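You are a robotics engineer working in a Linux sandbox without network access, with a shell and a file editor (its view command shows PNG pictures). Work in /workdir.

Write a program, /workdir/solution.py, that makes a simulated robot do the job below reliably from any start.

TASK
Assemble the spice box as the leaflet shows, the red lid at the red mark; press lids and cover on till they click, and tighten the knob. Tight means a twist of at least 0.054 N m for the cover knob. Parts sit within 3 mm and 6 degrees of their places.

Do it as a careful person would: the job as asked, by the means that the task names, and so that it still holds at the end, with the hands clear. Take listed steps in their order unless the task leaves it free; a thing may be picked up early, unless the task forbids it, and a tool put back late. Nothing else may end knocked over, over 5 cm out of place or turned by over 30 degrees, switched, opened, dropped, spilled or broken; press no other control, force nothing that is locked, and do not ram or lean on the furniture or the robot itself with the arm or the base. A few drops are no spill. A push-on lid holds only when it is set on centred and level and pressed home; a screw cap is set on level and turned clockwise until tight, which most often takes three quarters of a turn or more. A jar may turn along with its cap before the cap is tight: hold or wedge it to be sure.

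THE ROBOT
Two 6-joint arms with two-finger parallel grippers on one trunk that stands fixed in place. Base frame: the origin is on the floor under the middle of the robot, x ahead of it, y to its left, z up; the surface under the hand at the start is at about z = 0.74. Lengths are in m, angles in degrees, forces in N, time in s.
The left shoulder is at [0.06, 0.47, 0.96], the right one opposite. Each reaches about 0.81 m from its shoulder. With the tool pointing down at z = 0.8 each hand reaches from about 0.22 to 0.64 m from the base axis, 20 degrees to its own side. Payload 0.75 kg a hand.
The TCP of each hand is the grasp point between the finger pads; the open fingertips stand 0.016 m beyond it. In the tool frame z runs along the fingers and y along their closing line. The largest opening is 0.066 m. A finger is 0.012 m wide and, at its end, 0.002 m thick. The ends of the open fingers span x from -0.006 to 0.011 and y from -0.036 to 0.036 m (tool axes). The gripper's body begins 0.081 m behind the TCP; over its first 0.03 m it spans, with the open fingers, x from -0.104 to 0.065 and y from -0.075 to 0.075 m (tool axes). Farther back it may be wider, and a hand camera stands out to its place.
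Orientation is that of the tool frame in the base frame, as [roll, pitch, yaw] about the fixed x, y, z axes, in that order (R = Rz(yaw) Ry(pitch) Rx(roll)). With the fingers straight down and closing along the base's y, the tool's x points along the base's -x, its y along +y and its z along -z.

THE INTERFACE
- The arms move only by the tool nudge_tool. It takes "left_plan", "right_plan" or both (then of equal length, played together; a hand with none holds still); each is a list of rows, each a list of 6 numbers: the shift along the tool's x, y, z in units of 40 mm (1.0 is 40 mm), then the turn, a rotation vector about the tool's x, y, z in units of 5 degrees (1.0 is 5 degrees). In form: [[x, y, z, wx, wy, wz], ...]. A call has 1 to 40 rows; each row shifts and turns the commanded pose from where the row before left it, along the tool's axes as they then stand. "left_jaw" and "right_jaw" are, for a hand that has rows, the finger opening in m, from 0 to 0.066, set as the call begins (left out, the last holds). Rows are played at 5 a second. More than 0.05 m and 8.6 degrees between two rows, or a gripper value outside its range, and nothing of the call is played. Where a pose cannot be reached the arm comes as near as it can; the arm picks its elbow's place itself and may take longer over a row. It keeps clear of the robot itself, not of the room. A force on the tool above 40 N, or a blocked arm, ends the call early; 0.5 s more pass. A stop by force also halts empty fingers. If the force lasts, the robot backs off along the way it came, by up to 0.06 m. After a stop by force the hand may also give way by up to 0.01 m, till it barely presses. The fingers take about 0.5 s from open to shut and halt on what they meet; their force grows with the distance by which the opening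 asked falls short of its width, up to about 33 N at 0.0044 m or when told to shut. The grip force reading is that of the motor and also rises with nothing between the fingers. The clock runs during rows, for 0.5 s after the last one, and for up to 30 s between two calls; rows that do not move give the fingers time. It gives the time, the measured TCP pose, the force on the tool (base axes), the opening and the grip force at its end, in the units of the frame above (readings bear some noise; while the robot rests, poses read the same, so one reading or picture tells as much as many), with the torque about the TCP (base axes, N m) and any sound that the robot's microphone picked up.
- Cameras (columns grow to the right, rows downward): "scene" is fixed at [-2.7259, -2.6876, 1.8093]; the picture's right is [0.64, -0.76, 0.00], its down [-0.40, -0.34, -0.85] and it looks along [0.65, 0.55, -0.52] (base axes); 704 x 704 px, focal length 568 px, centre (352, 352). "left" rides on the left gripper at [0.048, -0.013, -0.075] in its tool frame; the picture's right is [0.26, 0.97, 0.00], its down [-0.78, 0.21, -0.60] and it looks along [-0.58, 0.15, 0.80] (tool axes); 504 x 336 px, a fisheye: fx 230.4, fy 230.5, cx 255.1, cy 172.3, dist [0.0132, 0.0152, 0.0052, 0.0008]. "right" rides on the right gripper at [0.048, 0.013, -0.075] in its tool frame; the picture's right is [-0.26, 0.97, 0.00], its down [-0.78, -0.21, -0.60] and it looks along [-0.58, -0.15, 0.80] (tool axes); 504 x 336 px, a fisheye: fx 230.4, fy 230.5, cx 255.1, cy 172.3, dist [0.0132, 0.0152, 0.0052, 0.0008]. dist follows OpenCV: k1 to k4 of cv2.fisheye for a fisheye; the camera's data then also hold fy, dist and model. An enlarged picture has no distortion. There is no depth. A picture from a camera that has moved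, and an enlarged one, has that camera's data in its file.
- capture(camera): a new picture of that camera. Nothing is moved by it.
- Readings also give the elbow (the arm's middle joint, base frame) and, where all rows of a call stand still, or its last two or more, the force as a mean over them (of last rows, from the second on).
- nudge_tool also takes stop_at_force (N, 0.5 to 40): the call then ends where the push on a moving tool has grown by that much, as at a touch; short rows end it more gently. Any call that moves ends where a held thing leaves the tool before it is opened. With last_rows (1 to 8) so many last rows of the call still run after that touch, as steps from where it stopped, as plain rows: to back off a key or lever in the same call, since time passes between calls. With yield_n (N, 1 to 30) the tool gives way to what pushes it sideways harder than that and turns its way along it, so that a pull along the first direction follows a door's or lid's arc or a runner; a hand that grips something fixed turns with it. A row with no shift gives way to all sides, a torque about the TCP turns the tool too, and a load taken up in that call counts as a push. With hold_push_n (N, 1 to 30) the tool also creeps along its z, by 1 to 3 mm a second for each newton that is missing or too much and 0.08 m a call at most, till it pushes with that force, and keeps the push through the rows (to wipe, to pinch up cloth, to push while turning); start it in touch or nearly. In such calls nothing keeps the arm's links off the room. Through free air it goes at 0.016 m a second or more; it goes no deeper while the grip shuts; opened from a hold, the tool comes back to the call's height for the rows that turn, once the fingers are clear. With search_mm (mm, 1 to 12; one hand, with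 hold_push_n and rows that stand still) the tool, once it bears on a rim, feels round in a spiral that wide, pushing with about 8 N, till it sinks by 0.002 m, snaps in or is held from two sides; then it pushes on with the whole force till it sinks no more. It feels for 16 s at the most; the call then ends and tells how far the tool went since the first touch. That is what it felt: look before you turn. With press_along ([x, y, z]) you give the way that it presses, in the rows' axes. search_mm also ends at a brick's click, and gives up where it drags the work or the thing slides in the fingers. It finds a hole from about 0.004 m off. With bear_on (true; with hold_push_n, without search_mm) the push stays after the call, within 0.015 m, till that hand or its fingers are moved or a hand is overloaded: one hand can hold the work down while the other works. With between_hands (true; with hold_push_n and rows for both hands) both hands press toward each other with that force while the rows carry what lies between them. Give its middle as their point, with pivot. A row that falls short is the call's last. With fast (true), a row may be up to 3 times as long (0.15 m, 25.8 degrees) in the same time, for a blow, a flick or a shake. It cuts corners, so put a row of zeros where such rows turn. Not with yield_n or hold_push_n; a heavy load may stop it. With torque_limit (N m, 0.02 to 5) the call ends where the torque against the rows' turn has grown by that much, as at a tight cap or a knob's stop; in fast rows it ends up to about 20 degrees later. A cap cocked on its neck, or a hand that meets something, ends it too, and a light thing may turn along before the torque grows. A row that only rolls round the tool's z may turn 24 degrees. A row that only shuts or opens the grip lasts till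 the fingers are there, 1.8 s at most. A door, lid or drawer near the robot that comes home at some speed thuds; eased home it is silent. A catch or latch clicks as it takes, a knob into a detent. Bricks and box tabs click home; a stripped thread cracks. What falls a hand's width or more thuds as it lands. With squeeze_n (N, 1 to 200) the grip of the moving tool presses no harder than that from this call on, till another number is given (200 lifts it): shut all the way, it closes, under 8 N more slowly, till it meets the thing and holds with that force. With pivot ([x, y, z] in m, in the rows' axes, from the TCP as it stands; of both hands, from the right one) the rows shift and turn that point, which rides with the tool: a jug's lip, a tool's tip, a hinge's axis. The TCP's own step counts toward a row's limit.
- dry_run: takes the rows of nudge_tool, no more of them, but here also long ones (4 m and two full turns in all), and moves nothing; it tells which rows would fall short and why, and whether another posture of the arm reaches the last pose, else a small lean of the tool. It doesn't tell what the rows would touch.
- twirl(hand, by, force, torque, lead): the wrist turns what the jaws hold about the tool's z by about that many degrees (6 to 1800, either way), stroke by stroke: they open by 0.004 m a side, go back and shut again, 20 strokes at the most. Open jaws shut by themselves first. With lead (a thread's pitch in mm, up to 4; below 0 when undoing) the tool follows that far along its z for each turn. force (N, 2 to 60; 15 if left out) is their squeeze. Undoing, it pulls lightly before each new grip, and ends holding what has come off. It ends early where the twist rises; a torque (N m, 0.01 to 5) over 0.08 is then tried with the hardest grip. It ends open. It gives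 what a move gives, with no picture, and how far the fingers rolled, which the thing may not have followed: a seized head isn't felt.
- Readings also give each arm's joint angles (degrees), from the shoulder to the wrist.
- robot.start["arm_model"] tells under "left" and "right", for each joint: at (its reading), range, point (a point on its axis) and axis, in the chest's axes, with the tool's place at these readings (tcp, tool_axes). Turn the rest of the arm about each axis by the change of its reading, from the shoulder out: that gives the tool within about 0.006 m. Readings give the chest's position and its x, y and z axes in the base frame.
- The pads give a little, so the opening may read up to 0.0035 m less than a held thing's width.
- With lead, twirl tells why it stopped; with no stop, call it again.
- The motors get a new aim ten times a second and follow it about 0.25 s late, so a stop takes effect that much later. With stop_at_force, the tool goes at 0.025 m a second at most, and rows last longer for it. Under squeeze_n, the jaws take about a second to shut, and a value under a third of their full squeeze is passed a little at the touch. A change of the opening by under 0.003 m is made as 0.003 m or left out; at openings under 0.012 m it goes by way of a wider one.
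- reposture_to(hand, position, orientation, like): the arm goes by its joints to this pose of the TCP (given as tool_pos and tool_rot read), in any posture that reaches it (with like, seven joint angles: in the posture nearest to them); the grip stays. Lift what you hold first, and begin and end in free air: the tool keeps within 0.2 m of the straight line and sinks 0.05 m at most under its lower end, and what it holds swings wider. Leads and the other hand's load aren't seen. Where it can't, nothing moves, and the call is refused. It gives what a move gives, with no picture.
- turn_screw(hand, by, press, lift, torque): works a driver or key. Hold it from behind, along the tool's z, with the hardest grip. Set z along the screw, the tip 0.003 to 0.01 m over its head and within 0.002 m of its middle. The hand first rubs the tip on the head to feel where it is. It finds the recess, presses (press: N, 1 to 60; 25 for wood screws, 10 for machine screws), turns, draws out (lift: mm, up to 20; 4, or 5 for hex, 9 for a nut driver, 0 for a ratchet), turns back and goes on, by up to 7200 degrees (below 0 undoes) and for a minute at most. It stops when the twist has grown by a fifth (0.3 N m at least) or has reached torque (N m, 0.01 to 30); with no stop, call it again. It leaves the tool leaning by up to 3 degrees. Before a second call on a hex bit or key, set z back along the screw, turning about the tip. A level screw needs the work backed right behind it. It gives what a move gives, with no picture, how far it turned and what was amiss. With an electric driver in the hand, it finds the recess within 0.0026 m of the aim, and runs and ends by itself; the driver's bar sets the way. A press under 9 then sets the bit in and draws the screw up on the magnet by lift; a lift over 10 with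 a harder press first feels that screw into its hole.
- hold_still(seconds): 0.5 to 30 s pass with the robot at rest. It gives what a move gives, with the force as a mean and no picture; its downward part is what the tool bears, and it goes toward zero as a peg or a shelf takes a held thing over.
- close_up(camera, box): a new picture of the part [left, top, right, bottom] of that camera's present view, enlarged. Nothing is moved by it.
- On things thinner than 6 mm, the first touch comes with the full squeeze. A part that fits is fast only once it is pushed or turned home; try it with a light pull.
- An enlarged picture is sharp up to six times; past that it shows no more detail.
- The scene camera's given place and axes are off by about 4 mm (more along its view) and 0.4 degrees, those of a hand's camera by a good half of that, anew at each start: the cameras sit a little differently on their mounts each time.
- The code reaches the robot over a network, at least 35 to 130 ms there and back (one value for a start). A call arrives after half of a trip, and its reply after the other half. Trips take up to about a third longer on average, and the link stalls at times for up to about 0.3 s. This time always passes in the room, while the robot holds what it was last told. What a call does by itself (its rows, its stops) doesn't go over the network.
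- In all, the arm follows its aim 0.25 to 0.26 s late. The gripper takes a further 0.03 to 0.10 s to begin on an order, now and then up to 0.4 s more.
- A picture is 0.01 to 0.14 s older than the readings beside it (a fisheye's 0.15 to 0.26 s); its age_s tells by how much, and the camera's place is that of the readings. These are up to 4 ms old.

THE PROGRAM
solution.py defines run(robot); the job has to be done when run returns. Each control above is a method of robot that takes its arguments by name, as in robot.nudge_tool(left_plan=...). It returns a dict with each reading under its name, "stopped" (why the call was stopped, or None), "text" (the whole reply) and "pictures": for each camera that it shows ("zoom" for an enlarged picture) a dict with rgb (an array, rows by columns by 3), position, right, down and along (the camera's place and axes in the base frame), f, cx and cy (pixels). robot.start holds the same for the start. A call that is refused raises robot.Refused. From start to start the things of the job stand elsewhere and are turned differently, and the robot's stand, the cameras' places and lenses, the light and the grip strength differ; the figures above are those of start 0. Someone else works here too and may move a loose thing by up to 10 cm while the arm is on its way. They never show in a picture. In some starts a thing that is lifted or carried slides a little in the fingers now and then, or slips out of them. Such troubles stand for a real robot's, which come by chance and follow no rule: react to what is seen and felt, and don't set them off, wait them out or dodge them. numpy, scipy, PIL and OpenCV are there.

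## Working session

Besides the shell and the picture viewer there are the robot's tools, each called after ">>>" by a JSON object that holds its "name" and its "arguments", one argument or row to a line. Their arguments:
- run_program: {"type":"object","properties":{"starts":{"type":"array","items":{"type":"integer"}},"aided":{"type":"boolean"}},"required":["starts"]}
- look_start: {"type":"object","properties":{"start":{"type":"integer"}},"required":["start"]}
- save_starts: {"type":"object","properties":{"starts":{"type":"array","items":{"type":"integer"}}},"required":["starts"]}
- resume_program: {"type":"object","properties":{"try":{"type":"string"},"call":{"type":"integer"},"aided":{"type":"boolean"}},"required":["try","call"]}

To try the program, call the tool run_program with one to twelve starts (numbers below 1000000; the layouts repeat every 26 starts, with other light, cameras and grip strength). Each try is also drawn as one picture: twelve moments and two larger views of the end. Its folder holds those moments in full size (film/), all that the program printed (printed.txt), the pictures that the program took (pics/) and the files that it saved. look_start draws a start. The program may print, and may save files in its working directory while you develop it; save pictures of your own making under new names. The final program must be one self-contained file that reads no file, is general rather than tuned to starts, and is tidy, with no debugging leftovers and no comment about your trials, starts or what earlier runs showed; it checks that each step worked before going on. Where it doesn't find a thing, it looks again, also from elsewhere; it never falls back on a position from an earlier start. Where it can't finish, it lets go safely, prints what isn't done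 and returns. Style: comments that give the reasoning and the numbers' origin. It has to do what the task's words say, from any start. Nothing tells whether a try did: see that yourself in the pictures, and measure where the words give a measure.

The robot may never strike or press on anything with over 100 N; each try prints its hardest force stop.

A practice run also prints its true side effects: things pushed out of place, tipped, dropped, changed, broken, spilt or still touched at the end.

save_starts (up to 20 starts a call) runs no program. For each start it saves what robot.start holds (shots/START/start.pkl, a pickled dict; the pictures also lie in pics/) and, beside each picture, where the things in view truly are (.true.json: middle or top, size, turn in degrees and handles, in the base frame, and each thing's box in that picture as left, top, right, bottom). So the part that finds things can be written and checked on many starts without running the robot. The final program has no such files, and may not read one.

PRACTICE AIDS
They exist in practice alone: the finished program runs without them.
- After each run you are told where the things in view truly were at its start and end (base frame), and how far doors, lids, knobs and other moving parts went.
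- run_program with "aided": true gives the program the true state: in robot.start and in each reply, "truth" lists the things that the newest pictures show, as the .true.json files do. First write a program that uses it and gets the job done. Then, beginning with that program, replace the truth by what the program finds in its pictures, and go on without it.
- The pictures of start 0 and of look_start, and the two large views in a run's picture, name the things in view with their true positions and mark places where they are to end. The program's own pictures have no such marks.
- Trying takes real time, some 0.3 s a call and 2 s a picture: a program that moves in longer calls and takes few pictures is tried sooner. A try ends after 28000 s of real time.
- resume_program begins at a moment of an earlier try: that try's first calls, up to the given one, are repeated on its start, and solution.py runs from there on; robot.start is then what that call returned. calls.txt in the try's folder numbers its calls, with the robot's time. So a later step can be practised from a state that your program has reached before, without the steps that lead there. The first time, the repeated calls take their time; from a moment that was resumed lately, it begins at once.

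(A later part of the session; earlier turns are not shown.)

```bash
cd /workdir; ls; wc -l *.py; cat vis0.py
```

```text
E.pkl
arm0.py
arm1.py
ba.py
base1.py
cases.pkl
det0.py
dv.py
e.py
e_cups.py
exp1.py
geo.pkl
geo2.pkl
kin.py
lib1.py
logw.py
mk.sh
mod1.py
mont.py
o.sh
pics
runs
shots
solution.py
start0
t1.py
t10.py
t11.py
t12.py
t13.py
t14.py
t15.py
t16.py
t17.py
t18.py
t19.py
t2.py
t20.py
t21.py
t22.py
t23.py
t3.py
t4.py
t5.py
t6.py
t7.py
t8.py
t9.py
tomo.py
v
vis0.py
    96 arm0.py
   132 arm1.py
    26 ba.py
    44 base1.py
    30 det0.py
    26 dv.py
    10 e.py
    87 e_cups.py
    29 exp1.py
    30 kin.py
   106 lib1.py
    36 logw.py
    10 mod1.py
    16 mont.py
   485 solution.py
    18 t1.py
    16 t10.py
    24 t11.py
    14 t12.py
    11 t13.py
    33 t14.py
    12 t15.py
    30 t16.py
    22 t17.py
    40 t18.py
    21 t19.py
    10 t2.py
    32 t20.py
    26 t21.py
    28 t22.py
    26 t23.py
    28 t3.py
    10 t4.py
     9 t5.py
     9 t6.py
    36 t7.py
    45 t8.py
    22 t9.py
    23 tomo.py
   191 vis0.py
  1899 total
import numpy as np, cv2
from scipy.spatial.transform import Rotation as Rot
from scipy.ndimage import gaussian_filter1d

def unit(v): return v / (np.linalg.norm(v, axis=-1, keepdims=True) + 1e-12)
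def rotvec(v): return Rot.from_rotvec(v).as_matrix()

class View:
    def __init__(s, pic):
        s.pic = pic; s.rgb = pic['rgb']
        s.R = Rot.from_matrix(np.array([pic['right'], pic['down'], pic['along']]).T).as_matrix()
        s.t = np.array(pic['position'], float)
        s.img = cv2.GaussianBlur(np.sqrt(s.rgb.astype(np.float32) + 6) * 16, (0, 0), 0.7)
        s.h, s.w = s.rgb.shape[:2]
        s.mask = np.ones((s.h, s.w), bool)
    def project(s, X):
        p = s.pic
        if 'dist' in p:
            r = np.hypot(X[..., 0], X[..., 1]) + 1e-12; t = np.arctan2(r, X[..., 2]); k = p['dist']; t2 = t * t
            d = t * (1 + t2 * (k[0] + t2 * (k[1] + t2 * (k[2] + t2 * k[3])))) / r
        else: d = 1 / np.maximum(X[..., 2], 1e-4)
        return np.stack([p['cx'] - .5 + p['f'] * d * X[..., 0], p['cy'] - .5 + p.get('fy', p['f']) * d * X[..., 1]], -1)
    def sees(s, uv, m=2):
        i = np.round(uv).astype(int)
        ok = (i[..., 0] >= m) & (i[..., 0] < s.w - m) & (i[..., 1] >= m) & (i[..., 1] < s.h - m)
        return ok & s.mask[np.clip(i[..., 1], 0, s.h - 1), np.clip(i[..., 0], 0, s.w - 1)]
    def sample(s, uv, img=None):
        return cv2.remap(s.img if img is None else img, uv.astype(np.float32), None, cv2.INTER_LINEAR, borderMode=cv2.BORDER_REPLICATE)

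def hidden(X, eye, prof):
    """X, eye in the solid's frame."""
    D = eye - X; D = unit(D); X = X + D * 0.0004
    far = np.linalg.norm(eye - X, axis=1)
    out = np.zeros(len(X), bool)
    a0 = D[:, 0] ** 2 + D[:, 1] ** 2; b0 = X[:, 0] * D[:, 0] + X[:, 1] * D[:, 1]; c0 = X[:, 0] ** 2 + X[:, 1] ** 2
    near = np.nonzero(c0 - np.minimum(b0, 0) ** 2 / (a0 + 1e-12) < prof[:, 0].max() ** 2)[0]
    a0, b0, c0, z, dz, far = a0[near], b0[near], c0[near], X[near, 2], D[near, 2], far[near]
    hit = np.zeros(len(near), bool)
    for (r1, z1), (r2, z2) in zip(prof[:-1], prof[1:]):
        if abs(z2 - z1) < 1e-5:
            t = (z1 - z) / (dz + 1e-12); rr = a0 * t * t + 2 * b0 * t + c0
            hit |= (t > 0) & (t < far) & ((rr - r1 * r1) * (rr - r2 * r2) < 0)
        else:
            k = (r2 - r1) / (z2 - z1); e = r1 + k * (z - z1); f = k * dz
            a = a0 - f * f + 1e-12; b = b0 - e * f; disc = b * b - a * (c0 - e * e); rt = np.sqrt(np.maximum(disc, 0))
            for t in ((-b - rt) / a, (-b + rt) / a):
                zz = z + t * dz
                hit |= (disc > 1e-8) & (t > 0) & (t < far) & ((zz - z1) * (zz - z2) < 0)
    out[near] = hit
    return out

def outline(prof, eye, step):
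    P, T, I = [], [], []
    for k, (r, z) in enumerate(prof):
        if r > 0:
            n = max(12, int(2 * np.pi * r / step)); a = (np.arange(n) + .37 * k) * 2 * np.pi / n
            P.append(np.c_[r * np.cos(a), r * np.sin(a), np.full(n, z)]); T.append(np.c_[-np.sin(a), np.cos(a), np.zeros(n)]); I.append(np.full(n, k))
    d = np.hypot(*eye[:2]); b = np.arctan2(eye[1], eye[0])
    for k, ((r1, z1), (r2, z2)) in enumerate(zip(prof[:-1], prof[1:])):
        if abs(r1 - r2) < 3e-4 and z2 - z1 > 0.004 and d > 1.05 * r1:
            n = max(2, int((z2 - z1) / step)); z = z1 + (np.arange(n) + .5) / n * (z2 - z1)
            for a in (b - np.arccos(r1 / d), b + np.arccos(r1 / d)):
                P.append(np.c_[np.full(n, r1 * np.cos(a)), np.full(n, r1 * np.sin(a)), z]); T.append(np.tile([0, 0, 1.], (n, 1))); I.append(np.full(n, 100 + k))
    return np.vstack(P), np.vstack(T), np.concatenate(I)

def edges(view, model, R, t, others=(), px=5):
    """model: list of (profile, offset); R,t: model to camera."""
    eye = -R.T @ t
    P, T, I = [], [], []
    for j, (prof, off) in enumerate(model):
        p, tt, i = outline(prof, eye - off, px * np.linalg.norm(eye - off) / view.pic['f'])
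        P.append(p + off); T.append(tt); I.append(i + 1000 * j)
    P, T, I = np.vstack(P), np.vstack(T), np.concatenate(I)
    X = P @ R.T + t
    ok = view.sees(view.project(X)) & (X[:, 2] > 0.01)
    P, T, I, X = P[ok], T[ok], I[ok], X[ok]
    for m, Rm, tm in [(model, R, t), *others]:
        for prof, off in m:
            ok = ~hidden((X - tm) @ Rm - off, -Rm.T @ tm - off, prof)
            P, T, I, X = P[ok], T[ok], I[ok], X[ok]
    return P, T, I

def profiles(view, X, T, reach, e0=3.0):
    uv = view.project(X); tan = unit(view.project(X + 1e-4 * T) - uv); nor = np.c_[-tan[:, 1], tan[:, 0]]
    s = np.arange(-int(2 * reach) - 2, int(2 * reach) + 3) * 0.5
    at = uv[:, None] + s[None, :, None] * nor[:, None]
    v = sum(view.sample(at + k * tan[:, None]) for k in (-1.5, 0, 1.5)) / 3
    g = np.sqrt(((v[:, 2:] - v[:, :-2]) ** 2).mean(-1)); s = s[1:-1]
    peak = np.zeros_like(g); l, c, r = g[:, :-2], g[:, 1:-1], g[:, 2:]
    ok = (c > l) & (c >= r) & view.sees(at[:, 2:-2], 0)
    i, j = np.nonzero(ok); d = 0.5 * (l[i, j] - r[i, j]) / (l[i, j] - 2 * c[i, j] + r[i, j] - 1e-9)
    w = c[i, j] ** 2 / (c[i, j] ** 2 + e0 ** 2)
    np.add.at(peak, (i, j + 1), w * (1 - abs(d))); np.add.at(peak, (i, j + 1 + np.sign(d).astype(int)), w * abs(d))
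    return uv, nor, s, peak

def jac(view, X, nor, c):
    uv = view.project(X)
    G = np.stack([((view.project(X + 1e-5 * e) - uv) * nor).sum(1) / 1e-5 for e in np.eye(3)], 1)
    return np.c_[G, np.cross(X - c, G)]

def solve(J, s, peak, mu, C, sig0, starts, rng, neff=150., fine=0.7):
    """maximise sum log(eps + edge nearness) + prior; x: correction."""
    N = len(J); k = min(1., neff / N); Ci = np.linalg.inv(C)
    x = np.vstack([np.zeros(len(mu)), mu + rng.standard_normal((starts - 1, len(mu))) @ np.linalg.cholesky(C).T])
    sig = max(sig0, fine); rows = np.arange(N)[None]
    while True:
        ker = lambda a: gaussian_filter1d(a, 2 * sig, axis=1, mode='constant') * (2 * sig * 2.507)
        A = ker(peak); M = ker(peak * s) / (A + 1e-6); eps = 0.15 + 0.5 * A.mean(1, keepdims=True)
        W = A / (A + eps); L = np.log1p(A / eps)
        for it in range(5):
            d = x @ J.T; u = np.clip((d - s[0]) * 2, 0, len(s) - 1.001); i = u.astype(int); f = u - i
            look = lambda Z: Z[rows, i] * (1 - f) + Z[rows, i + 1] * f
            w = look(W) * k / sig ** 2
            H = np.einsum('kn,ni,nj->kij', w, J, J, optimize=True) + Ci
            x = x + 1.5 * np.linalg.solve(H, ((w * (look(M) - d)) @ J + (mu - x) @ Ci)[..., None])[..., 0]
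        score = k * look(L).sum(1) - 0.5 * np.einsum('ki,ij,kj->k', x - mu, Ci, x - mu)
        o = np.argsort(-score)
        if sig <= fine: b = o[0]; return x[b], np.linalg.inv(H[b]), look(np.minimum(A, 1))[b], score[b]
        x = x[o[:max(4, len(o) // 2)]]; sig = max(fine, sig / 1.6)

def fit(view, model, R, t, C, others=(), pivot=np.zeros(3), starts=24, px=5, rounds=3):
    rng = np.random.default_rng(0); R0, c0 = R, R @ pivot + t; c = c0.copy()
    for rd in range(rounds):
        P, T, I = edges(view, model, R, c - R @ pivot, others, px)
        if len(P) < 20: return R, c - R @ pivot, 0., C
        X = (P - pivot) @ R.T + c; T = T @ R.T
        uv = view.project(X); tan = unit(view.project(X + 1e-4 * T) - uv)
        J = jac(view, X, np.c_[-tan[:, 1], tan[:, 0]], c)
        spread = np.sqrt(np.mean(np.einsum('ni,ij,nj->n', J, C, J)))
        mu = np.r_[c0 - c, Rot.from_matrix(R0 @ R.T).as_rotvec()]
        if rd == 0:
            uv, nor, s, peak = profiles(view, X, T, min(70, 4 + 3 * spread))
            x, Cp, hit, sc = solve(J, s, peak, mu, C, max(1.2, spread / 3), starts, rng)
        else:
            uv, nor, s, peak = profiles(view, X, T, 8)
            x, Cp, hit, sc = solve(J, s, peak, mu, C, 1.5 if rd == 1 else .7, 1, rng)
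        c = c + x[:3]; R = rotvec(x[3:]) @ R
    return R, c - R @ pivot, hit.mean(), Cp

def mm(*p): return np.array(p, float) / 1000
def cov(Rc, pos, ang):
    """diagonal in the base frame; Rc: camera to base."""
    B = np.kron(np.eye(2), Rc.T)
    return B @ np.diag(np.r_[np.broadcast_to(pos, 3) / 1000, np.radians(np.broadcast_to(ang, 3))] ** 2) @ B.T
def overlay(view, items, s=2):
    im = cv2.resize(view.rgb[:, :, ::-1], None, fx=s, fy=s, interpolation=cv2.INTER_CUBIC)
    for k, (m, R, t) in enumerate(items):
        P, T, I = edges(view, m, R, t, [x for j, x in enumerate(items) if j != k], 6)
        for u in view.project(P @ R.T + t):
            cv2.circle(im, (int(((u[0] + .5) * s - .5) * 16), int(((u[1] + .5) * s - .5) * 16)), 9, [(0, 255, 0), (255, 0, 255), (0, 255, 255)][k % 3], -1, cv2.LINE_AA, 4)
    return im

FINGER = mm((-1.4, 0, 16.4), (8.2, 0, 16.4), (-1.4, 2.5, 16.4), (8.2, 2.5, 16.4), (-23, 4, -45), (-23, 22, -45), (33, 4, -42), (33, 25, -42),
            (35, 4, -58), (35, 27, -58), (-28, 4, -72), (-28, 30, -72), (24, 4, -72), (24, 30, -72))
TIP_EDGES = mm(((10.6, 7.9, 5), (8.2, 2.4, 16.5)), ((8.2, 0, 16.5), (-1.4, 0, 16.3)), ((-1.4, 0, 16.3), (-11, 2.7, -10)))
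def mask_fingers(view, R, t, width, slack=0.002):
    """R, t: camera in tool frame."""
    hull = np.zeros((view.h, view.w), np.uint8)
    i, j = np.triu_indices(len(FINGER), 1); f = np.linspace(0, 1, 7)[:, None, None]
    P = (FINGER[i] * f + FINGER[j] * (1 - f)).reshape(-1, 3)
    for side in (-1, 1):
        X = ((P + [0, width / 2, 0]) * [1, side, 1] - t) @ R
        uv = view.project(X[X[:, 2] > 0.008])
        cv2.fillConvexPoly(hull, cv2.convexHull(np.round(uv).astype(np.int32)), 1)
    disc = lambda r: cv2.getStructuringElement(cv2.MORPH_ELLIPSE, (2 * int(r) + 1,) * 2)
    hull = cv2.dilate(hull, disc(1 + slack / 0.09 * view.pic['f']))
    grey = cv2.GaussianBlur(view.rgb, (0, 0), 1)
    dark = (grey.max(-1) < 85) & (np.ptp(grey, axis=-1) < 25)
    view.fingers = cv2.morphologyEx((dark & (hull > 0)).astype(np.uint8), cv2.MORPH_CLOSE, disc(3))
    view.mask = cv2.dilate(view.fingers, disc(3)) == 0
    if 'dist' in view.pic:
        v, u = np.mgrid[:view.h, :view.w]
        view.mask &= np.hypot(u - view.pic['cx'], v - view.pic['cy']) < 1.08 * view.pic['f']

def mount_shift(view, R, t, width):
    f = np.linspace(.12, .88, 14)[:, None]
    P = np.vstack([a + f * (b - a) for a, b in TIP_EDGES]); T = np.repeat(unit(TIP_EDGES[:, 1] - TIP_EDGES[:, 0]), len(f), 0)
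    P = np.vstack([(P + [0, width / 2, 0]) * [1, s, 1] for s in (-1, 1)]); T = np.vstack([T * [1, -1, 1], -T])
    shift = np.zeros(3); k = view.pic['f'] / 230
    for reach in (18, 8, 3, 2):
        X = (P - t - shift) @ R; uv = view.project(X); tan = unit(view.project(X + 1e-4 * T @ R) - uv); nor = np.c_[tan[:, 1], -tan[:, 0]]
        s = np.arange(-reach * k, reach * k, .25); at = uv[:, None] + s[None, :, None] * nor[:, None]
        g = view.sample(at).mean(-1) ** 2 / 256
        step = (g[:, 6:] - g[:, :-6]) / (g[:, :-6] + 25); d = s[3:-3][step.argmax(1)]
        if reach < 4: d = s[3:-3][(g[:, 6:] - g[:, :-6]).argmax(1)]
        good = (step.max(1) > 0.15) & view.sees(uv); J = -jac(view, X, nor, X)[:, :3] @ R.T; w = good * 1.; x = np.zeros(3)
        for scale in (8, 4, 2, 1, .5, .5):
            x = np.linalg.solve((J.T * w) @ J + np.eye(3) / 0.003 ** 2, (J.T * w) @ d - shift / 0.003 ** 2)
            w = good / (1 + ((J @ x - d) / scale / k) ** 2) ** 2
        shift = shift + x
    return shift, np.mean(good & (abs(J @ x - d) < 0.7 * k))
```

```bash
cd /workdir; cat arm1.py; cat mod1.py
```

```text
UP = np.array([0., 0., 1.]); O = np.zeros(3); TABLE = 0.74
DOWN = np.diag([-1., 1., -1.])
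JOINTS = [0, 1, 3, 4, 5, 6]
PLAY = np.radians([0.27, 0.68, 0.38, 0.15, 0.24, 0.25])
STIFF = np.array([200., 350., 350., 60., 100., 60.])
def yawed(a): return rotvec([0, 0, a])
def angle_of(R): return Rot.from_matrix(R).as_rotvec()
def swing(a, b):
    n = np.cross(a, b); return rotvec(unit(n) * np.arctan2(np.linalg.norm(n), a @ b))
norm = np.linalg.norm

class Arm:
    def __init__(s, robot, name):
        s.robot, s.name = robot, name
        m = robot.start['arm_model'][name]; chest = np.array(robot.start['chest position'])
        s.q0 = np.radians(m['at'])[JOINTS]; s.points = np.array(m['point'])[JOINTS] + chest
        s.axes = unit(np.array(m['axis'])[JOINTS]); s.tcp0 = np.array(m['tcp']) + chest
        s.R0 = Rot.from_matrix(np.array(m['tool_axes']).T).as_matrix()
        s.shoulder = s.points[1]
        s.read(robot.start); s.resync()
        s.wide = View(robot.start['pictures'][name]); s.shift = O; s.E = np.eye(3)
        s.cam_R, s.cam_t = s.R.T @ s.wide.R, s.R.T @ (s.wide.t - s.p)
    def fk(s, q):
        R = np.eye(3); t = np.zeros(3); A = []; P = []
        for axis, point, Ri in zip(s.axes, s.points, rotvec(s.axes * (q - s.q0)[:, None])):
            A.append(R @ axis); P.append(R @ point + t)
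            t = t + R @ (point - Ri @ point); R = R @ Ri
        p = R @ s.tcp0 + t; A = np.array(A)
        return p, R @ s.R0, np.vstack([np.cross(A, p - np.array(P)).T, A.T])
    def ik(s, p, R, q):
        for _ in range(25):
            pp, RR, J = s.fk(q); e = np.r_[p - pp, angle_of(R @ RR.T)]
            if abs(e).max() < 1e-5: return q
            d = np.linalg.solve(J.T @ J + 1e-6 * np.eye(6), J.T @ e); q = q + d / max(1, abs(d).max() / 0.3)
        raise ValueError('out of reach %s' % p)
    def read(s, r):
        s.reply = r; n = s.name
        s.p = np.array(r[n + '_tool_pos']); s.R = Rot.from_euler('xyz', r[n + '_tool_rot'], degrees=True).as_matrix()
        s.q = s.ik(s.p, s.R, np.radians(r[n + '_joint angles'])[JOINTS])
        s.width = r[n + '_gripper_width']; s.force = np.array(r.get(n + '_mean force', r[n + '_force']))
    def sag(s, q):
        J = s.fk(q)[2]
        return np.radians([0, 2.25 * J[2, 1], 1.3 * J[2, 2], 0, 1.5 * J[2, 4], 0])
    def resync(s):
        s.bias = np.zeros(6); s.aim = s.q + s.sag(s.q)
    def ori(s, p, tilt, turn=0.):
        d = p - s.shoulder
        return yawed(np.arctan2(d[1], d[0]) + np.radians(turn)) @ rotvec([0, -np.radians(tilt), 0]) @ DOWN
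    def send(s, aims, **k):
        p, R, _ = s.fk(s.aim); rows = []
        for a in aims:
            pn, Rn, _ = s.fk(a)
            rows.append([float(x) for x in np.r_[R.T @ (pn - p) / 0.04, np.degrees(angle_of(R.T @ Rn)) / 5]]); p, R = pn, Rn
        if 'jaw' in k: k[s.name + '_jaw'] = k.pop('jaw')
        r = s.robot.nudge_tool(**{s.name + '_plan': rows}, **k)
        s.aim = aims[-1]; s.read(r)
        s.halted = bool(r['stopped']) or 'out of reach' in r['text']
        if s.halted: s.resync()
        return r
    def follow(s, qs, learn=True, **k):
        slack = np.clip(s.aim - s.q - s.sag(s.q) - s.bias, -PLAY, PLAY); last = s.q.copy(); turned = s.q.copy(); aims = []; ran = np.zeros(6)
        for q in qs:
            side = np.sign(q - last) * (abs(q - last) > np.radians(0.03))
            turned = np.where(side * ran < 0, last, turned); ran = np.where(side, side, ran)
            slack = np.where(side, side * PLAY, slack); last = np.where(side, q, last)
            aims.append(last + s.sag(q) + s.bias + slack)
        r = s.send(aims, **k)
        if learn and not s.halted:
            lag = s.aim - s.q - s.sag(s.q)
            s.bias = np.clip(np.where((s.q - turned) * ran > np.radians(0.1), lag - slack, s.bias), lag - PLAY, lag + PLAY)
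        return r
    def path(s, poses, step):
        qs = []; p0, R0, q = s.p, s.R, s.q
        def polar(p, R):
            d = p - s.shoulder; a = np.arctan2(d[1], d[0]); return np.array([a, np.hypot(d[0], d[1]), p[2]]), yawed(-a) @ R
        for p1, R1 in poses:
            (c0, L0), (c1, L1) = polar(p0, R0), polar(p1, R1); turn = angle_of(L0.T @ L1)
            n = int(max(1, np.ceil(norm(p1 - p0) / step), np.ceil(np.degrees(norm(angle_of(R0.T @ R1))) / 5)))
            for f in np.arange(1, n + 1) / n:
                a, D, z = c0 + f * (c1 - c0)
                q = s.ik(np.array([s.shoulder[0] + D * np.cos(a), s.shoulder[1] + D * np.sin(a), z]), yawed(a) @ L0 @ rotvec(f * turn), q); qs.append(q)
            p0, R0 = p1, R1
        return qs
    def move(s, *poses, step=0.025, **k):
        qs = s.path(poses, step)
        for i in range(0, len(qs), 38):
            r = s.follow(qs[i:i + 38] + qs[i:i + 38][-1:], **k)
            if s.halted: break
        return r
    def grip(s, width, **k):
        return s.send([s.aim] * 4, jaw=width, **k)
    def look(s, X=None, radius=0.05, box=None):
        if X is not None:
            c = (s.E.T @ (X - s.p)) @ s.R; c = (c - s.cam_t) @ s.cam_R
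            half = int(np.clip(s.wide.pic['f'] * np.arctan(radius / norm(c)), 42, 150))
            u, v = np.clip(s.wide.project(c), half, [s.wide.w - half, s.wide.h - half]).astype(int).tolist()
            box = [u - half, v - half, u + half, v + half]
        r = s.robot.close_up(camera=s.name, box=box) if box else s.robot.capture(camera=s.name)
        view = View(r['pictures']['zoom' if box else s.name])
        mask_fingers(view, s.cam_R, s.cam_t, s.width)
        return view
    def calibrate(s):
        view = View(s.robot.close_up(camera=s.name, box=[155, 50, 355, 250])['pictures']['zoom'])
        R, t = s.R.T @ view.R, s.R.T @ (view.t - s.p)
        shift, good = mount_shift(view, R, t, s.width)
        s.cam_R, s.cam_t = R, t + shift
        print(s.name, 'mount', shift * 1000, good)
    def camera(s):
        return s.E @ s.R @ s.cam_R, s.p + s.E @ s.R @ s.cam_t
    def goto(s, *poses, **k):
        return s.move(*[(p, s.E.T @ R) for p, R in poses], **k)
    def creep(s, p, R, tol=0.0007, tries=3):
        for i in range(tries):
            s.goto((p, R), step=0.008)
            if norm((p - s.p)[:2]) < tol and abs(p - s.p)[2] < 2 * tol: break
        print('   creep', i, (p - s.p) * 1000)
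    def approach(s, p, R, run=0.016, gain=0.5, **k):
        R = s.E.T @ R; n = int(round(run / 0.004))
        qs = [s.ik(p + run * f * UP, R, s.q) for f in np.linspace(1, 0, n + 1)]
        s.way = np.where(qs[-1] < qs[0], -1., 1.); s.way[[0, 3, 5]] = 1
        aims = np.array([q + s.sag(q) + s.bias + s.way * PLAY for q in qs])
        aims -= np.outer(np.clip(np.linspace(1, -1 / (n - 1), n + 1), 0, 1), s.way * np.radians([.3, 0, .2, .2, 0, .2]))
        back = aims[0] - s.way * (2 * PLAY + np.radians(0.1))
        m = int(np.ceil(norm(s.fk(back)[0] - s.fk(s.aim)[0]) / 0.02))
        r = s.send([s.aim + (back - s.aim) * (i + 1) / m for i in range(m)] + [back, *aims, aims[-1]], **k)
        if not s.halted: s.bias = s.bias + gain * (qs[-1] - s.q)
        return r
    def sink(s, p, R, push=0., step=0.003, rest=1, **k):
        R = s.E.T @ R; q1 = s.ik(p, R, s.q); a1 = q1 + s.sag(q1) + s.bias + s.way * PLAY - s.fk(q1)[2][2] * push / STIFF
        n = int(np.ceil(norm(s.fk(a1)[0] - s.fk(s.aim)[0]) / step + 1e-6))
        return s.send([s.aim + (a1 - s.aim) * (i + 1) / n for i in range(n)] + [a1] * rest, **k)

PITCH = 0.064; FLOOR = 0.004; RING_TOP = 0.015
TIN = mm((0,0),(101.5,0),(105.5,10),(105.5,20.8),(101.8,21.8),(101.8,32),(99.6,32),(99.6,3),(0,3))
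RING = mm((27.6,3),(27.6,14.5),(26.6,15),(25.1,13),(25.1,3))
CUP = mm((0,0),(22.8,0),(24.3,1.5),(24.3,44.2),(23.5,45),(22.3,45),(22.3,4),(0,4))
LID = mm((0,0),(19.3,0),(21.3,2),(21.3,6),(25,6),(25,8),(24,9),(7.5,9),(7.5,20.5),(6,22),(0,22))
KNOB = mm((0,0),(9,0),(9,12),(15,15),(15,24),(13,26),(0,26))
BOSS = mm((13.2,52.3),(13.2,63.7),(12.15,64.8),(2.9,64.8),(2.9,74),(2,75),(0,75))
BAND = mm((105.6,0),(105.6,10.5))
SEATS = np.array([[PITCH * (k > 0) * np.cos((k - 1) * np.pi / 3), PITCH * (k > 0) * np.sin((k - 1) * np.pi / 3), 0] for k in range(7)])
```

```bash
cd /workdir; cat lib1.py; cat det0.py; cat logw.py; cat mk.sh o.sh dv.py
```

```text
np.set_printoptions(suppress=True,linewidth=150,precision=2,floatmode='fixed',sign=' ')
TR={}
def truth(robot,name,near=None):
    for n,k,r in robot.log:
        if 'truth' in r:
            names={o['name'] for o in r['truth']}
            for nm in names: TR[nm]=[o for o in r['truth'] if o['name']==nm]
    L=TR[name]
    return L if near is None else min(L,key=lambda o:norm(np.array(o['centre'][:2])-near[:2]))
def foot(o): return np.array([*o['centre'][:2],o['foot_top_z'][0]])
NSHOT=[0];ANG=[1.]
def shot(view,items):
    cv2.imwrite('o%03d.jpg'%NSHOT[0],overlay(view,items,1)[::-1,::-1]);NSHOT[0]+=1
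def locate(a,view,model,X,Ro,pos,ang,pivot,others=(),starts=32):
    Rc,tc=a.camera()
    R,t,hit,C=fit(view,model,Rc.T@Ro,Rc.T@(X-tc),cov(Rc,pos,ang*ANG[0]),others,pivot*UP,starts)
    a.E=swing(Rc@R[:,2],UP)@a.E
    Rc,tc=a.camera()
    0 and print('  L %.2f'%hit,'moved',(Rc@t+tc-X)*1000,'E',np.degrees(angle_of(a.E)))
    return Rc@t+tc,Rc@R,(model,R,t)
TIP=np.array([.0034,0,.0164])
def pick(a,prof,X,tilt,grip_z,turn=0,opening=.066):
    R=a.ori(X,tilt,turn);top=prof[:,1].max();m=[(prof,O)]
    at=lambda h:X+h*UP-R@TIP
    a.goto((a.p+[0,0,max(0,.88-a.p[2])],a.E@a.R),(at(.125),R),(at(top+.035),R),jaw=opening)
    v=a.look(X+top/2*UP,.06);X,_,it=locate(a,v,m,X,np.eye(3),5,1.5,top);shot(v,[it])
    a.approach(at(top+.008),R,.02,gain=.8)
    v=a.look(X+top/2*UP,.045);X,_,it=locate(a,v,m,X,np.eye(3),2,1,top,starts=12);shot(v,[it])
    a.sink(at(grip_z),R,step=.005);print(' pick err',(a.p-at(grip_z))*1000)
    a.grip(0.);print(' gripped',a.width,a.reply[a.name+'_grasp_force'])
    Rc,tc=a.camera();held=[m,Rc.T,Rc.T@(X-tc)]
    a.goto((a.p+.02*UP,R),step=.01)
    inhand(a,held,a.look(a.p,.05),top,3,3)
    a.goto((a.p+.07*UP,R))
    return held
def inhand(a,held,v,top,pos,ang):
    R=a.cam_R@held[1];t=a.cam_t+a.cam_R@held[2];c=t+R[:,2]*top
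    R=swing(R[:,2],unit(R[:,2]*[1,0,1]))@R;t=c*[1,0,1]-R[:,2]*top
    R,t,hit,C=fit(v,held[0],a.cam_R.T@R,a.cam_R.T@(t-a.cam_t),cov(a.cam_R,np.array([pos,.25,pos]),np.array([.5,ang,.01])*ANG[0]),(),top*UP,16)
    held[1:]=R,t
    print('  inhand %.2f'%hit,(a.cam_t+a.cam_R@t)*1000)
def held_pose(a,held,X,Rwant):
    axis=a.cam_R@held[1][:,2];R=swing(Rwant@axis,UP)@Rwant
    return X-R@(a.cam_t+a.cam_R@held[2]),R
def show(a,b,X,radius):
    for dz in (0.,-.05):
        c=X+[0,.17 if b.name=='left' else -.17,dz+.0]
        # camera of b level with the part
        sg=1 if b.name=='left' else -1
        R=yawed(-sg*np.pi/2)@rotvec([0,-np.radians(55-dz*200),0])@DOWN
        p=c-R@b.cam_t
        b.robot.reposture_to(hand=b.name,position=[float(x) for x in p],orientation=[float(x) for x in Rot.from_matrix(R).as_euler('xyz',degrees=True)]) if 0 else b.move((p,R))
        b.look(X,radius)
def park(a):
    p=a.shoulder+[.3,0,0];a.move((a.p+[0,0,max(0,.9-a.p[2])],a.R),(p,a.ori(p,0)))
def need_tilt(a,X,z):
    for tilt in range(0,60):
        R=a.ori(X,tilt);w=np.array([X[0],X[1],z])-R@TIP-.2*R[:,2]
        if norm(w-a.shoulder)<.58: return tilt
    return 60

class Tin: pass
def hover(a,held,tin,off,entry,tilt,pivot,high=.03,shift=O):
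    for i in range(5):
        S=tin.X+tin.R@off+shift;h=entry+(high if i==0 else .004);pose=held_pose(a,held,S+h*UP,a.ori(S,tilt))
        if i==0: a.goto((a.p+[0,0,max(0,pose[0][2]+.02-a.p[2])],a.E@a.R),(pose[0]+.02*UP,pose[1]),pose)
        else: a.approach(*pose,.016,gain=.8 if i==1 else .4)
        v=a.look(S+(entry+.01)*UP,.11);inhand(a,held,v,pivot,1,1)
        tin.X,tin.R,it=locate(a,v,tin.model,tin.X,tin.R,4 if i==0 else 1.5,1.5 if i==0 else .7,.02,[held],starts=24 if i==0 else 6)
        Rc,tc=a.camera();rel=Rc@held[2]+tc-tin.X-tin.R@off-shift;print(' rel',rel*1000)
        if i and norm(rel[:2])<.001: break
    shot(v,[it,held])
def relook(a,held,tin,off,pivot,z):
    v=a.look(tin.X+tin.R@off+z*UP,.11);inhand(a,held,v,pivot,1,1)
    tin.X,tin.R,it=locate(a,v,tin.model,tin.X,tin.R,1.5,.7,.02,[held],starts=6);shot(v,[it,held])
    Rc,tc=a.camera();print(' now rel',(Rc@held[2]+tc-tin.X-tin.R@off)*1000)
def put_cup(a,tin,X,seat):
    tilt=max(need_tilt(a,X,.78),need_tilt(a,tin.X+tin.R@SEATS[seat],.78));print('CUP',X,'tilt',tilt)
    held=pick(a,CUP,X,tilt,.033)
    hover(a,held,tin,SEATS[seat],RING_TOP,tilt,.045,.04)
    S=tin.X+tin.R@SEATS[seat];a.sink(*held_pose(a,held,S+FLOOR*UP,a.ori(S,tilt)))
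    relook(a,held,tin,SEATS[seat],.045,.03)
    a.grip(.055);a.goto((a.p+.05*UP,a.E@a.R),step=.01)
    tin.model=tin.model+[(CUP,SEATS[seat]+FLOOR*UP)]
def setup(robot):
    A={h:Arm(robot,h) for h in ('right','left')}
    for a in A.values(): park(a);a.calibrate()
    o=truth(robot,'spice tin')[0];tin=Tin();tin.X=foot(o);tin.R=yawed(np.radians(o['yaw']-90));tin.model=[(TIN,O)]+[(RING,s) for s in SEATS]
    return A['left'],A['right'],tin

def put_lid(A,tin,name,seat):
    X=foot(truth(A[0].robot,name+' cup lid')[0]);off=SEATS[seat]
    need=lambda a:max(need_tilt(a,X,.76),need_tilt(a,tin.X+tin.R@off,.80))
    a=min(A,key=need);tilt=need(a);print('LID',name,X,a.name,'tilt',tilt)
    for b in A:
        if b is not a and norm(b.p-b.shoulder)>.32: park(b)
    held=pick(a,LID,X,tilt,.012,opening=.04)
    hover(a,held,tin,off,.049,tilt,.01,.025)
    S=tin.X+tin.R@off;pose=held_pose(a,held,S+.044*UP,a.ori(S,tilt))
    for push in (8,18,28,38):
        r=a.sink(*pose,push,rest=3);print('push',push,'err',(a.p-pose[0])*1000,'F',a.force)
        if 'snap' in r['text'] or r['stopped']: break
    if not r['stopped']: a.sink(*pose)
    a.grip(.03);a.goto((a.p+.05*UP,a.E@a.R),step=.01);a.look(S+.04*UP,.11)
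    tin.model=tin.model+[(LID,off+.043*UP)]
from vis0 import *
exec(open('arm1.py').read().split('class Arm')[0]);exec(open('mod1.py').read())
from scipy.ndimage import maximum_filter
class Plan:
    def __init__(s, view, Rc, tc, e0=4.):
        s.c = tc[:2]; s.h = tc[2] - TABLE; s.cell = s.h / 220; n = 360
        s.n = n; a = np.arange(-n, n + 1) * s.cell
        G = np.stack([*np.meshgrid(a, a, indexing='ij'), np.full((2 * n + 1,) * 2, -s.h)], -1)
        X = G @ Rc; uv = view.project(X)
        s.valid = (view.sees(uv) & (np.hypot(G[..., 0], G[..., 1]) < n * s.cell)).astype(np.float32)
        def tensor(img):
            g = cv2.Sobel(img, -1, 0, 1) / 8 + 1j * cv2.Sobel(img, -1, 1, 0) / 8
            return (g * g).mean(-1)
        power = abs(tensor(view.img)).astype(np.float32)
        weight = view.sample(uv, power / (power + e0 ** 2))
        T = tensor(cv2.GaussianBlur(view.sample(uv), (0, 0), .7)); T = T / (abs(T) + 1e-6) * weight * s.valid
        s.T = np.float32(T.real), np.float32(T.imag); s.rgb = view.sample(uv, view.rgb)
    def ring(s, r, z):
        k = s.h / (s.h - z); rr = r * k / s.cell; m = int(rr + 4); a = np.arange(-m, m + 1)
        d = a[:, None] + 1j * a[None]; w = np.exp(-(abs(d) - rr) ** 2 / 2 / .9 ** 2); w /= w.sum(); K = w * (d / (abs(d) + 1e-9)) ** 2
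        f = lambda img, ker: cv2.filter2D(img, -1, np.float32(ker), borderType=cv2.BORDER_CONSTANT)
        both = np.dstack([f(s.T[0], K.real) + f(s.T[1], K.imag), f(s.valid, w)])
        M = np.array([[k, 0, s.n * (1 - k)], [0, k, s.n * (1 - k)]])
        return cv2.warpAffine(both, M, both.shape[:2], flags=cv2.INTER_LINEAR | cv2.WARP_INVERSE_MAP)
    def peaks(s, rings, least, apart=.02):
        both = sum(w * s.ring(r / 1000, z / 1000) for r, z, w in rings) / sum(w for r, z, w in rings)
        score = both[..., 0] / np.maximum(both[..., 1], .75)
        i, j = np.nonzero((score == maximum_filter(score, int(2 * apart / s.cell))) & (score > least))
        return sorted([(score[a, b], np.r_[s.c + (np.array([a, b]) - s.n) * s.cell, TABLE], both[a, b, 1]) for a, b in zip(i, j)], key=lambda c: -c[0])
RINGS = dict(cup=[(23.3, 45, 1)], lid=[(24.5, 6, 1)], knob=[(15, 20, 1)], tin=[(100.7, 32, 1), (26.5, 15, 1)], cover=[(13, 64, 1), (105.6, 2, 1), (105.6, 10, .5)])

# ---- development wrapper: logs every call ----
import pickle as _pk, re as _re
class _Log:
    def __init__(s, robot):
        s._r = robot; s.start = robot.start; s.Refused = robot.Refused; s.log = []; s.n = 0
        s._add('start', {}, robot.start)
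    def _add(s, name, k, r):
        d = {a: b for a, b in r.items() if a != 'pictures'}
        d['pictures'] = {c: {a: b for a, b in p.items() if a != 'rgb'} for c, p in r.get('pictures', {}).items()}
        for c, p in r.get('pictures', {}).items():
            if name != 'start' or c != 'scene':
                d['pictures'][c]['png'] = cv2.imencode('.jpg', p['rgb'][:, :, ::-1], [1, 97])[1]
                p['n'] = s.n
        s.log.append((name, k, d))
    def __getattr__(s, name):
        f = getattr(s._r, name)
        def g(**k):
            r = f(**k); s.n += 1
            s._add(name, k, r)
            ex = [l for l in r['text'].split('\n') if not _re.match(r'(clock|left_|right_|chest|\w+ joints allow|[\d.]+ times|picture)', l) and l.strip()]
            ex = [l for l in ex if l != 'taken']
            if ex or r.get('stopped'): print('   #%d %s:' % (s.n, name), r.get('stopped'), '|', ' / '.join(ex)[:600])
            return r
        return g
_run = run
def run(robot):
    L = _Log(robot)
    import sys, traceback
    out = sys.stdout; sys.stdout = open('out.txt', 'w')
    try: _run(L)
    except Exception: traceback.print_exc(file=sys.stdout); print(traceback.format_exc()[-500:], file=out)
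    finally:
        sys.stdout.close(); sys.stdout = out
        _pk.dump(L.log, open('log.pkl', 'wb'))
        print(open('out.txt').read()[-200:])
cat vis0.py arm1.py mod1.py lib1.py e.py logw.py > solution.py && python3 -c "import solution"
cat runs/$1*/out.txt | sed 's/  */ /g' | tr '\n' ';' | sed 's/;\([A-Z][A-Z][A-Z]\)/\n\1/g; s/nudge_tool: None | //g; s/\[ /[/g'
import numpy as np, cv2, pickle
from scipy.spatial.transform import Rotation as Rot
np.set_printoptions(suppress=True,linewidth=160,precision=4)
def load(d):
    L=pickle.load(open(d+'/log.pkl' if d.startswith('runs') else __import__('glob').glob('runs/'+d+'*')[0]+'/log.pkl','rb'))
    for n,k,r in L:
        for c,p in r['pictures'].items():
            if 'png' in p: p['rgb']=cv2.imdecode(p['png'],1)[:,:,::-1].copy()
    return L
def camR(p):
    M=np.array([p['right'],p['down'],p['along']]).T
    u,s,v=np.linalg.svd(M);return u@v
def proj(p,X):
    X=np.asarray(X,float)
    if 'dist' in p:
        r=np.hypot(X[...,0],X[...,1])+1e-12;t=np.arctan2(r,X[...,2]);k=p['dist'];t2=t*t
        d=t*(1+t2*(k[0]+t2*(k[1]+t2*(k[2]+t2*k[3]))))/r
        return np.stack([p['cx']-.5+p['f']*d*X[...,0],p['cy']-.5+p['fy']*d*X[...,1]],-1)
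    return np.stack([p['cx']-.5+p['f']*X[...,0]/X[...,2],p['cy']-.5+p['f']*X[...,1]/X[...,2]],-1)
def circ(c,r,n=72):
    a=np.linspace(0,2*np.pi,n,endpoint=False)
    return np.array(c)+r*np.stack([np.cos(a),np.sin(a),0*a],1)
def draw(im,p,R,t,X,col,s=1):
    uv=proj(p,(X-t)@R)
    for u in uv:
        if abs(u).max()<5000: cv2.circle(im,(int(round(((u[0]+.5)*s-.5)*16)),int(round(((u[1]+.5)*s-.5)*16))),10,col,-1,cv2.LINE_AA,4)
```

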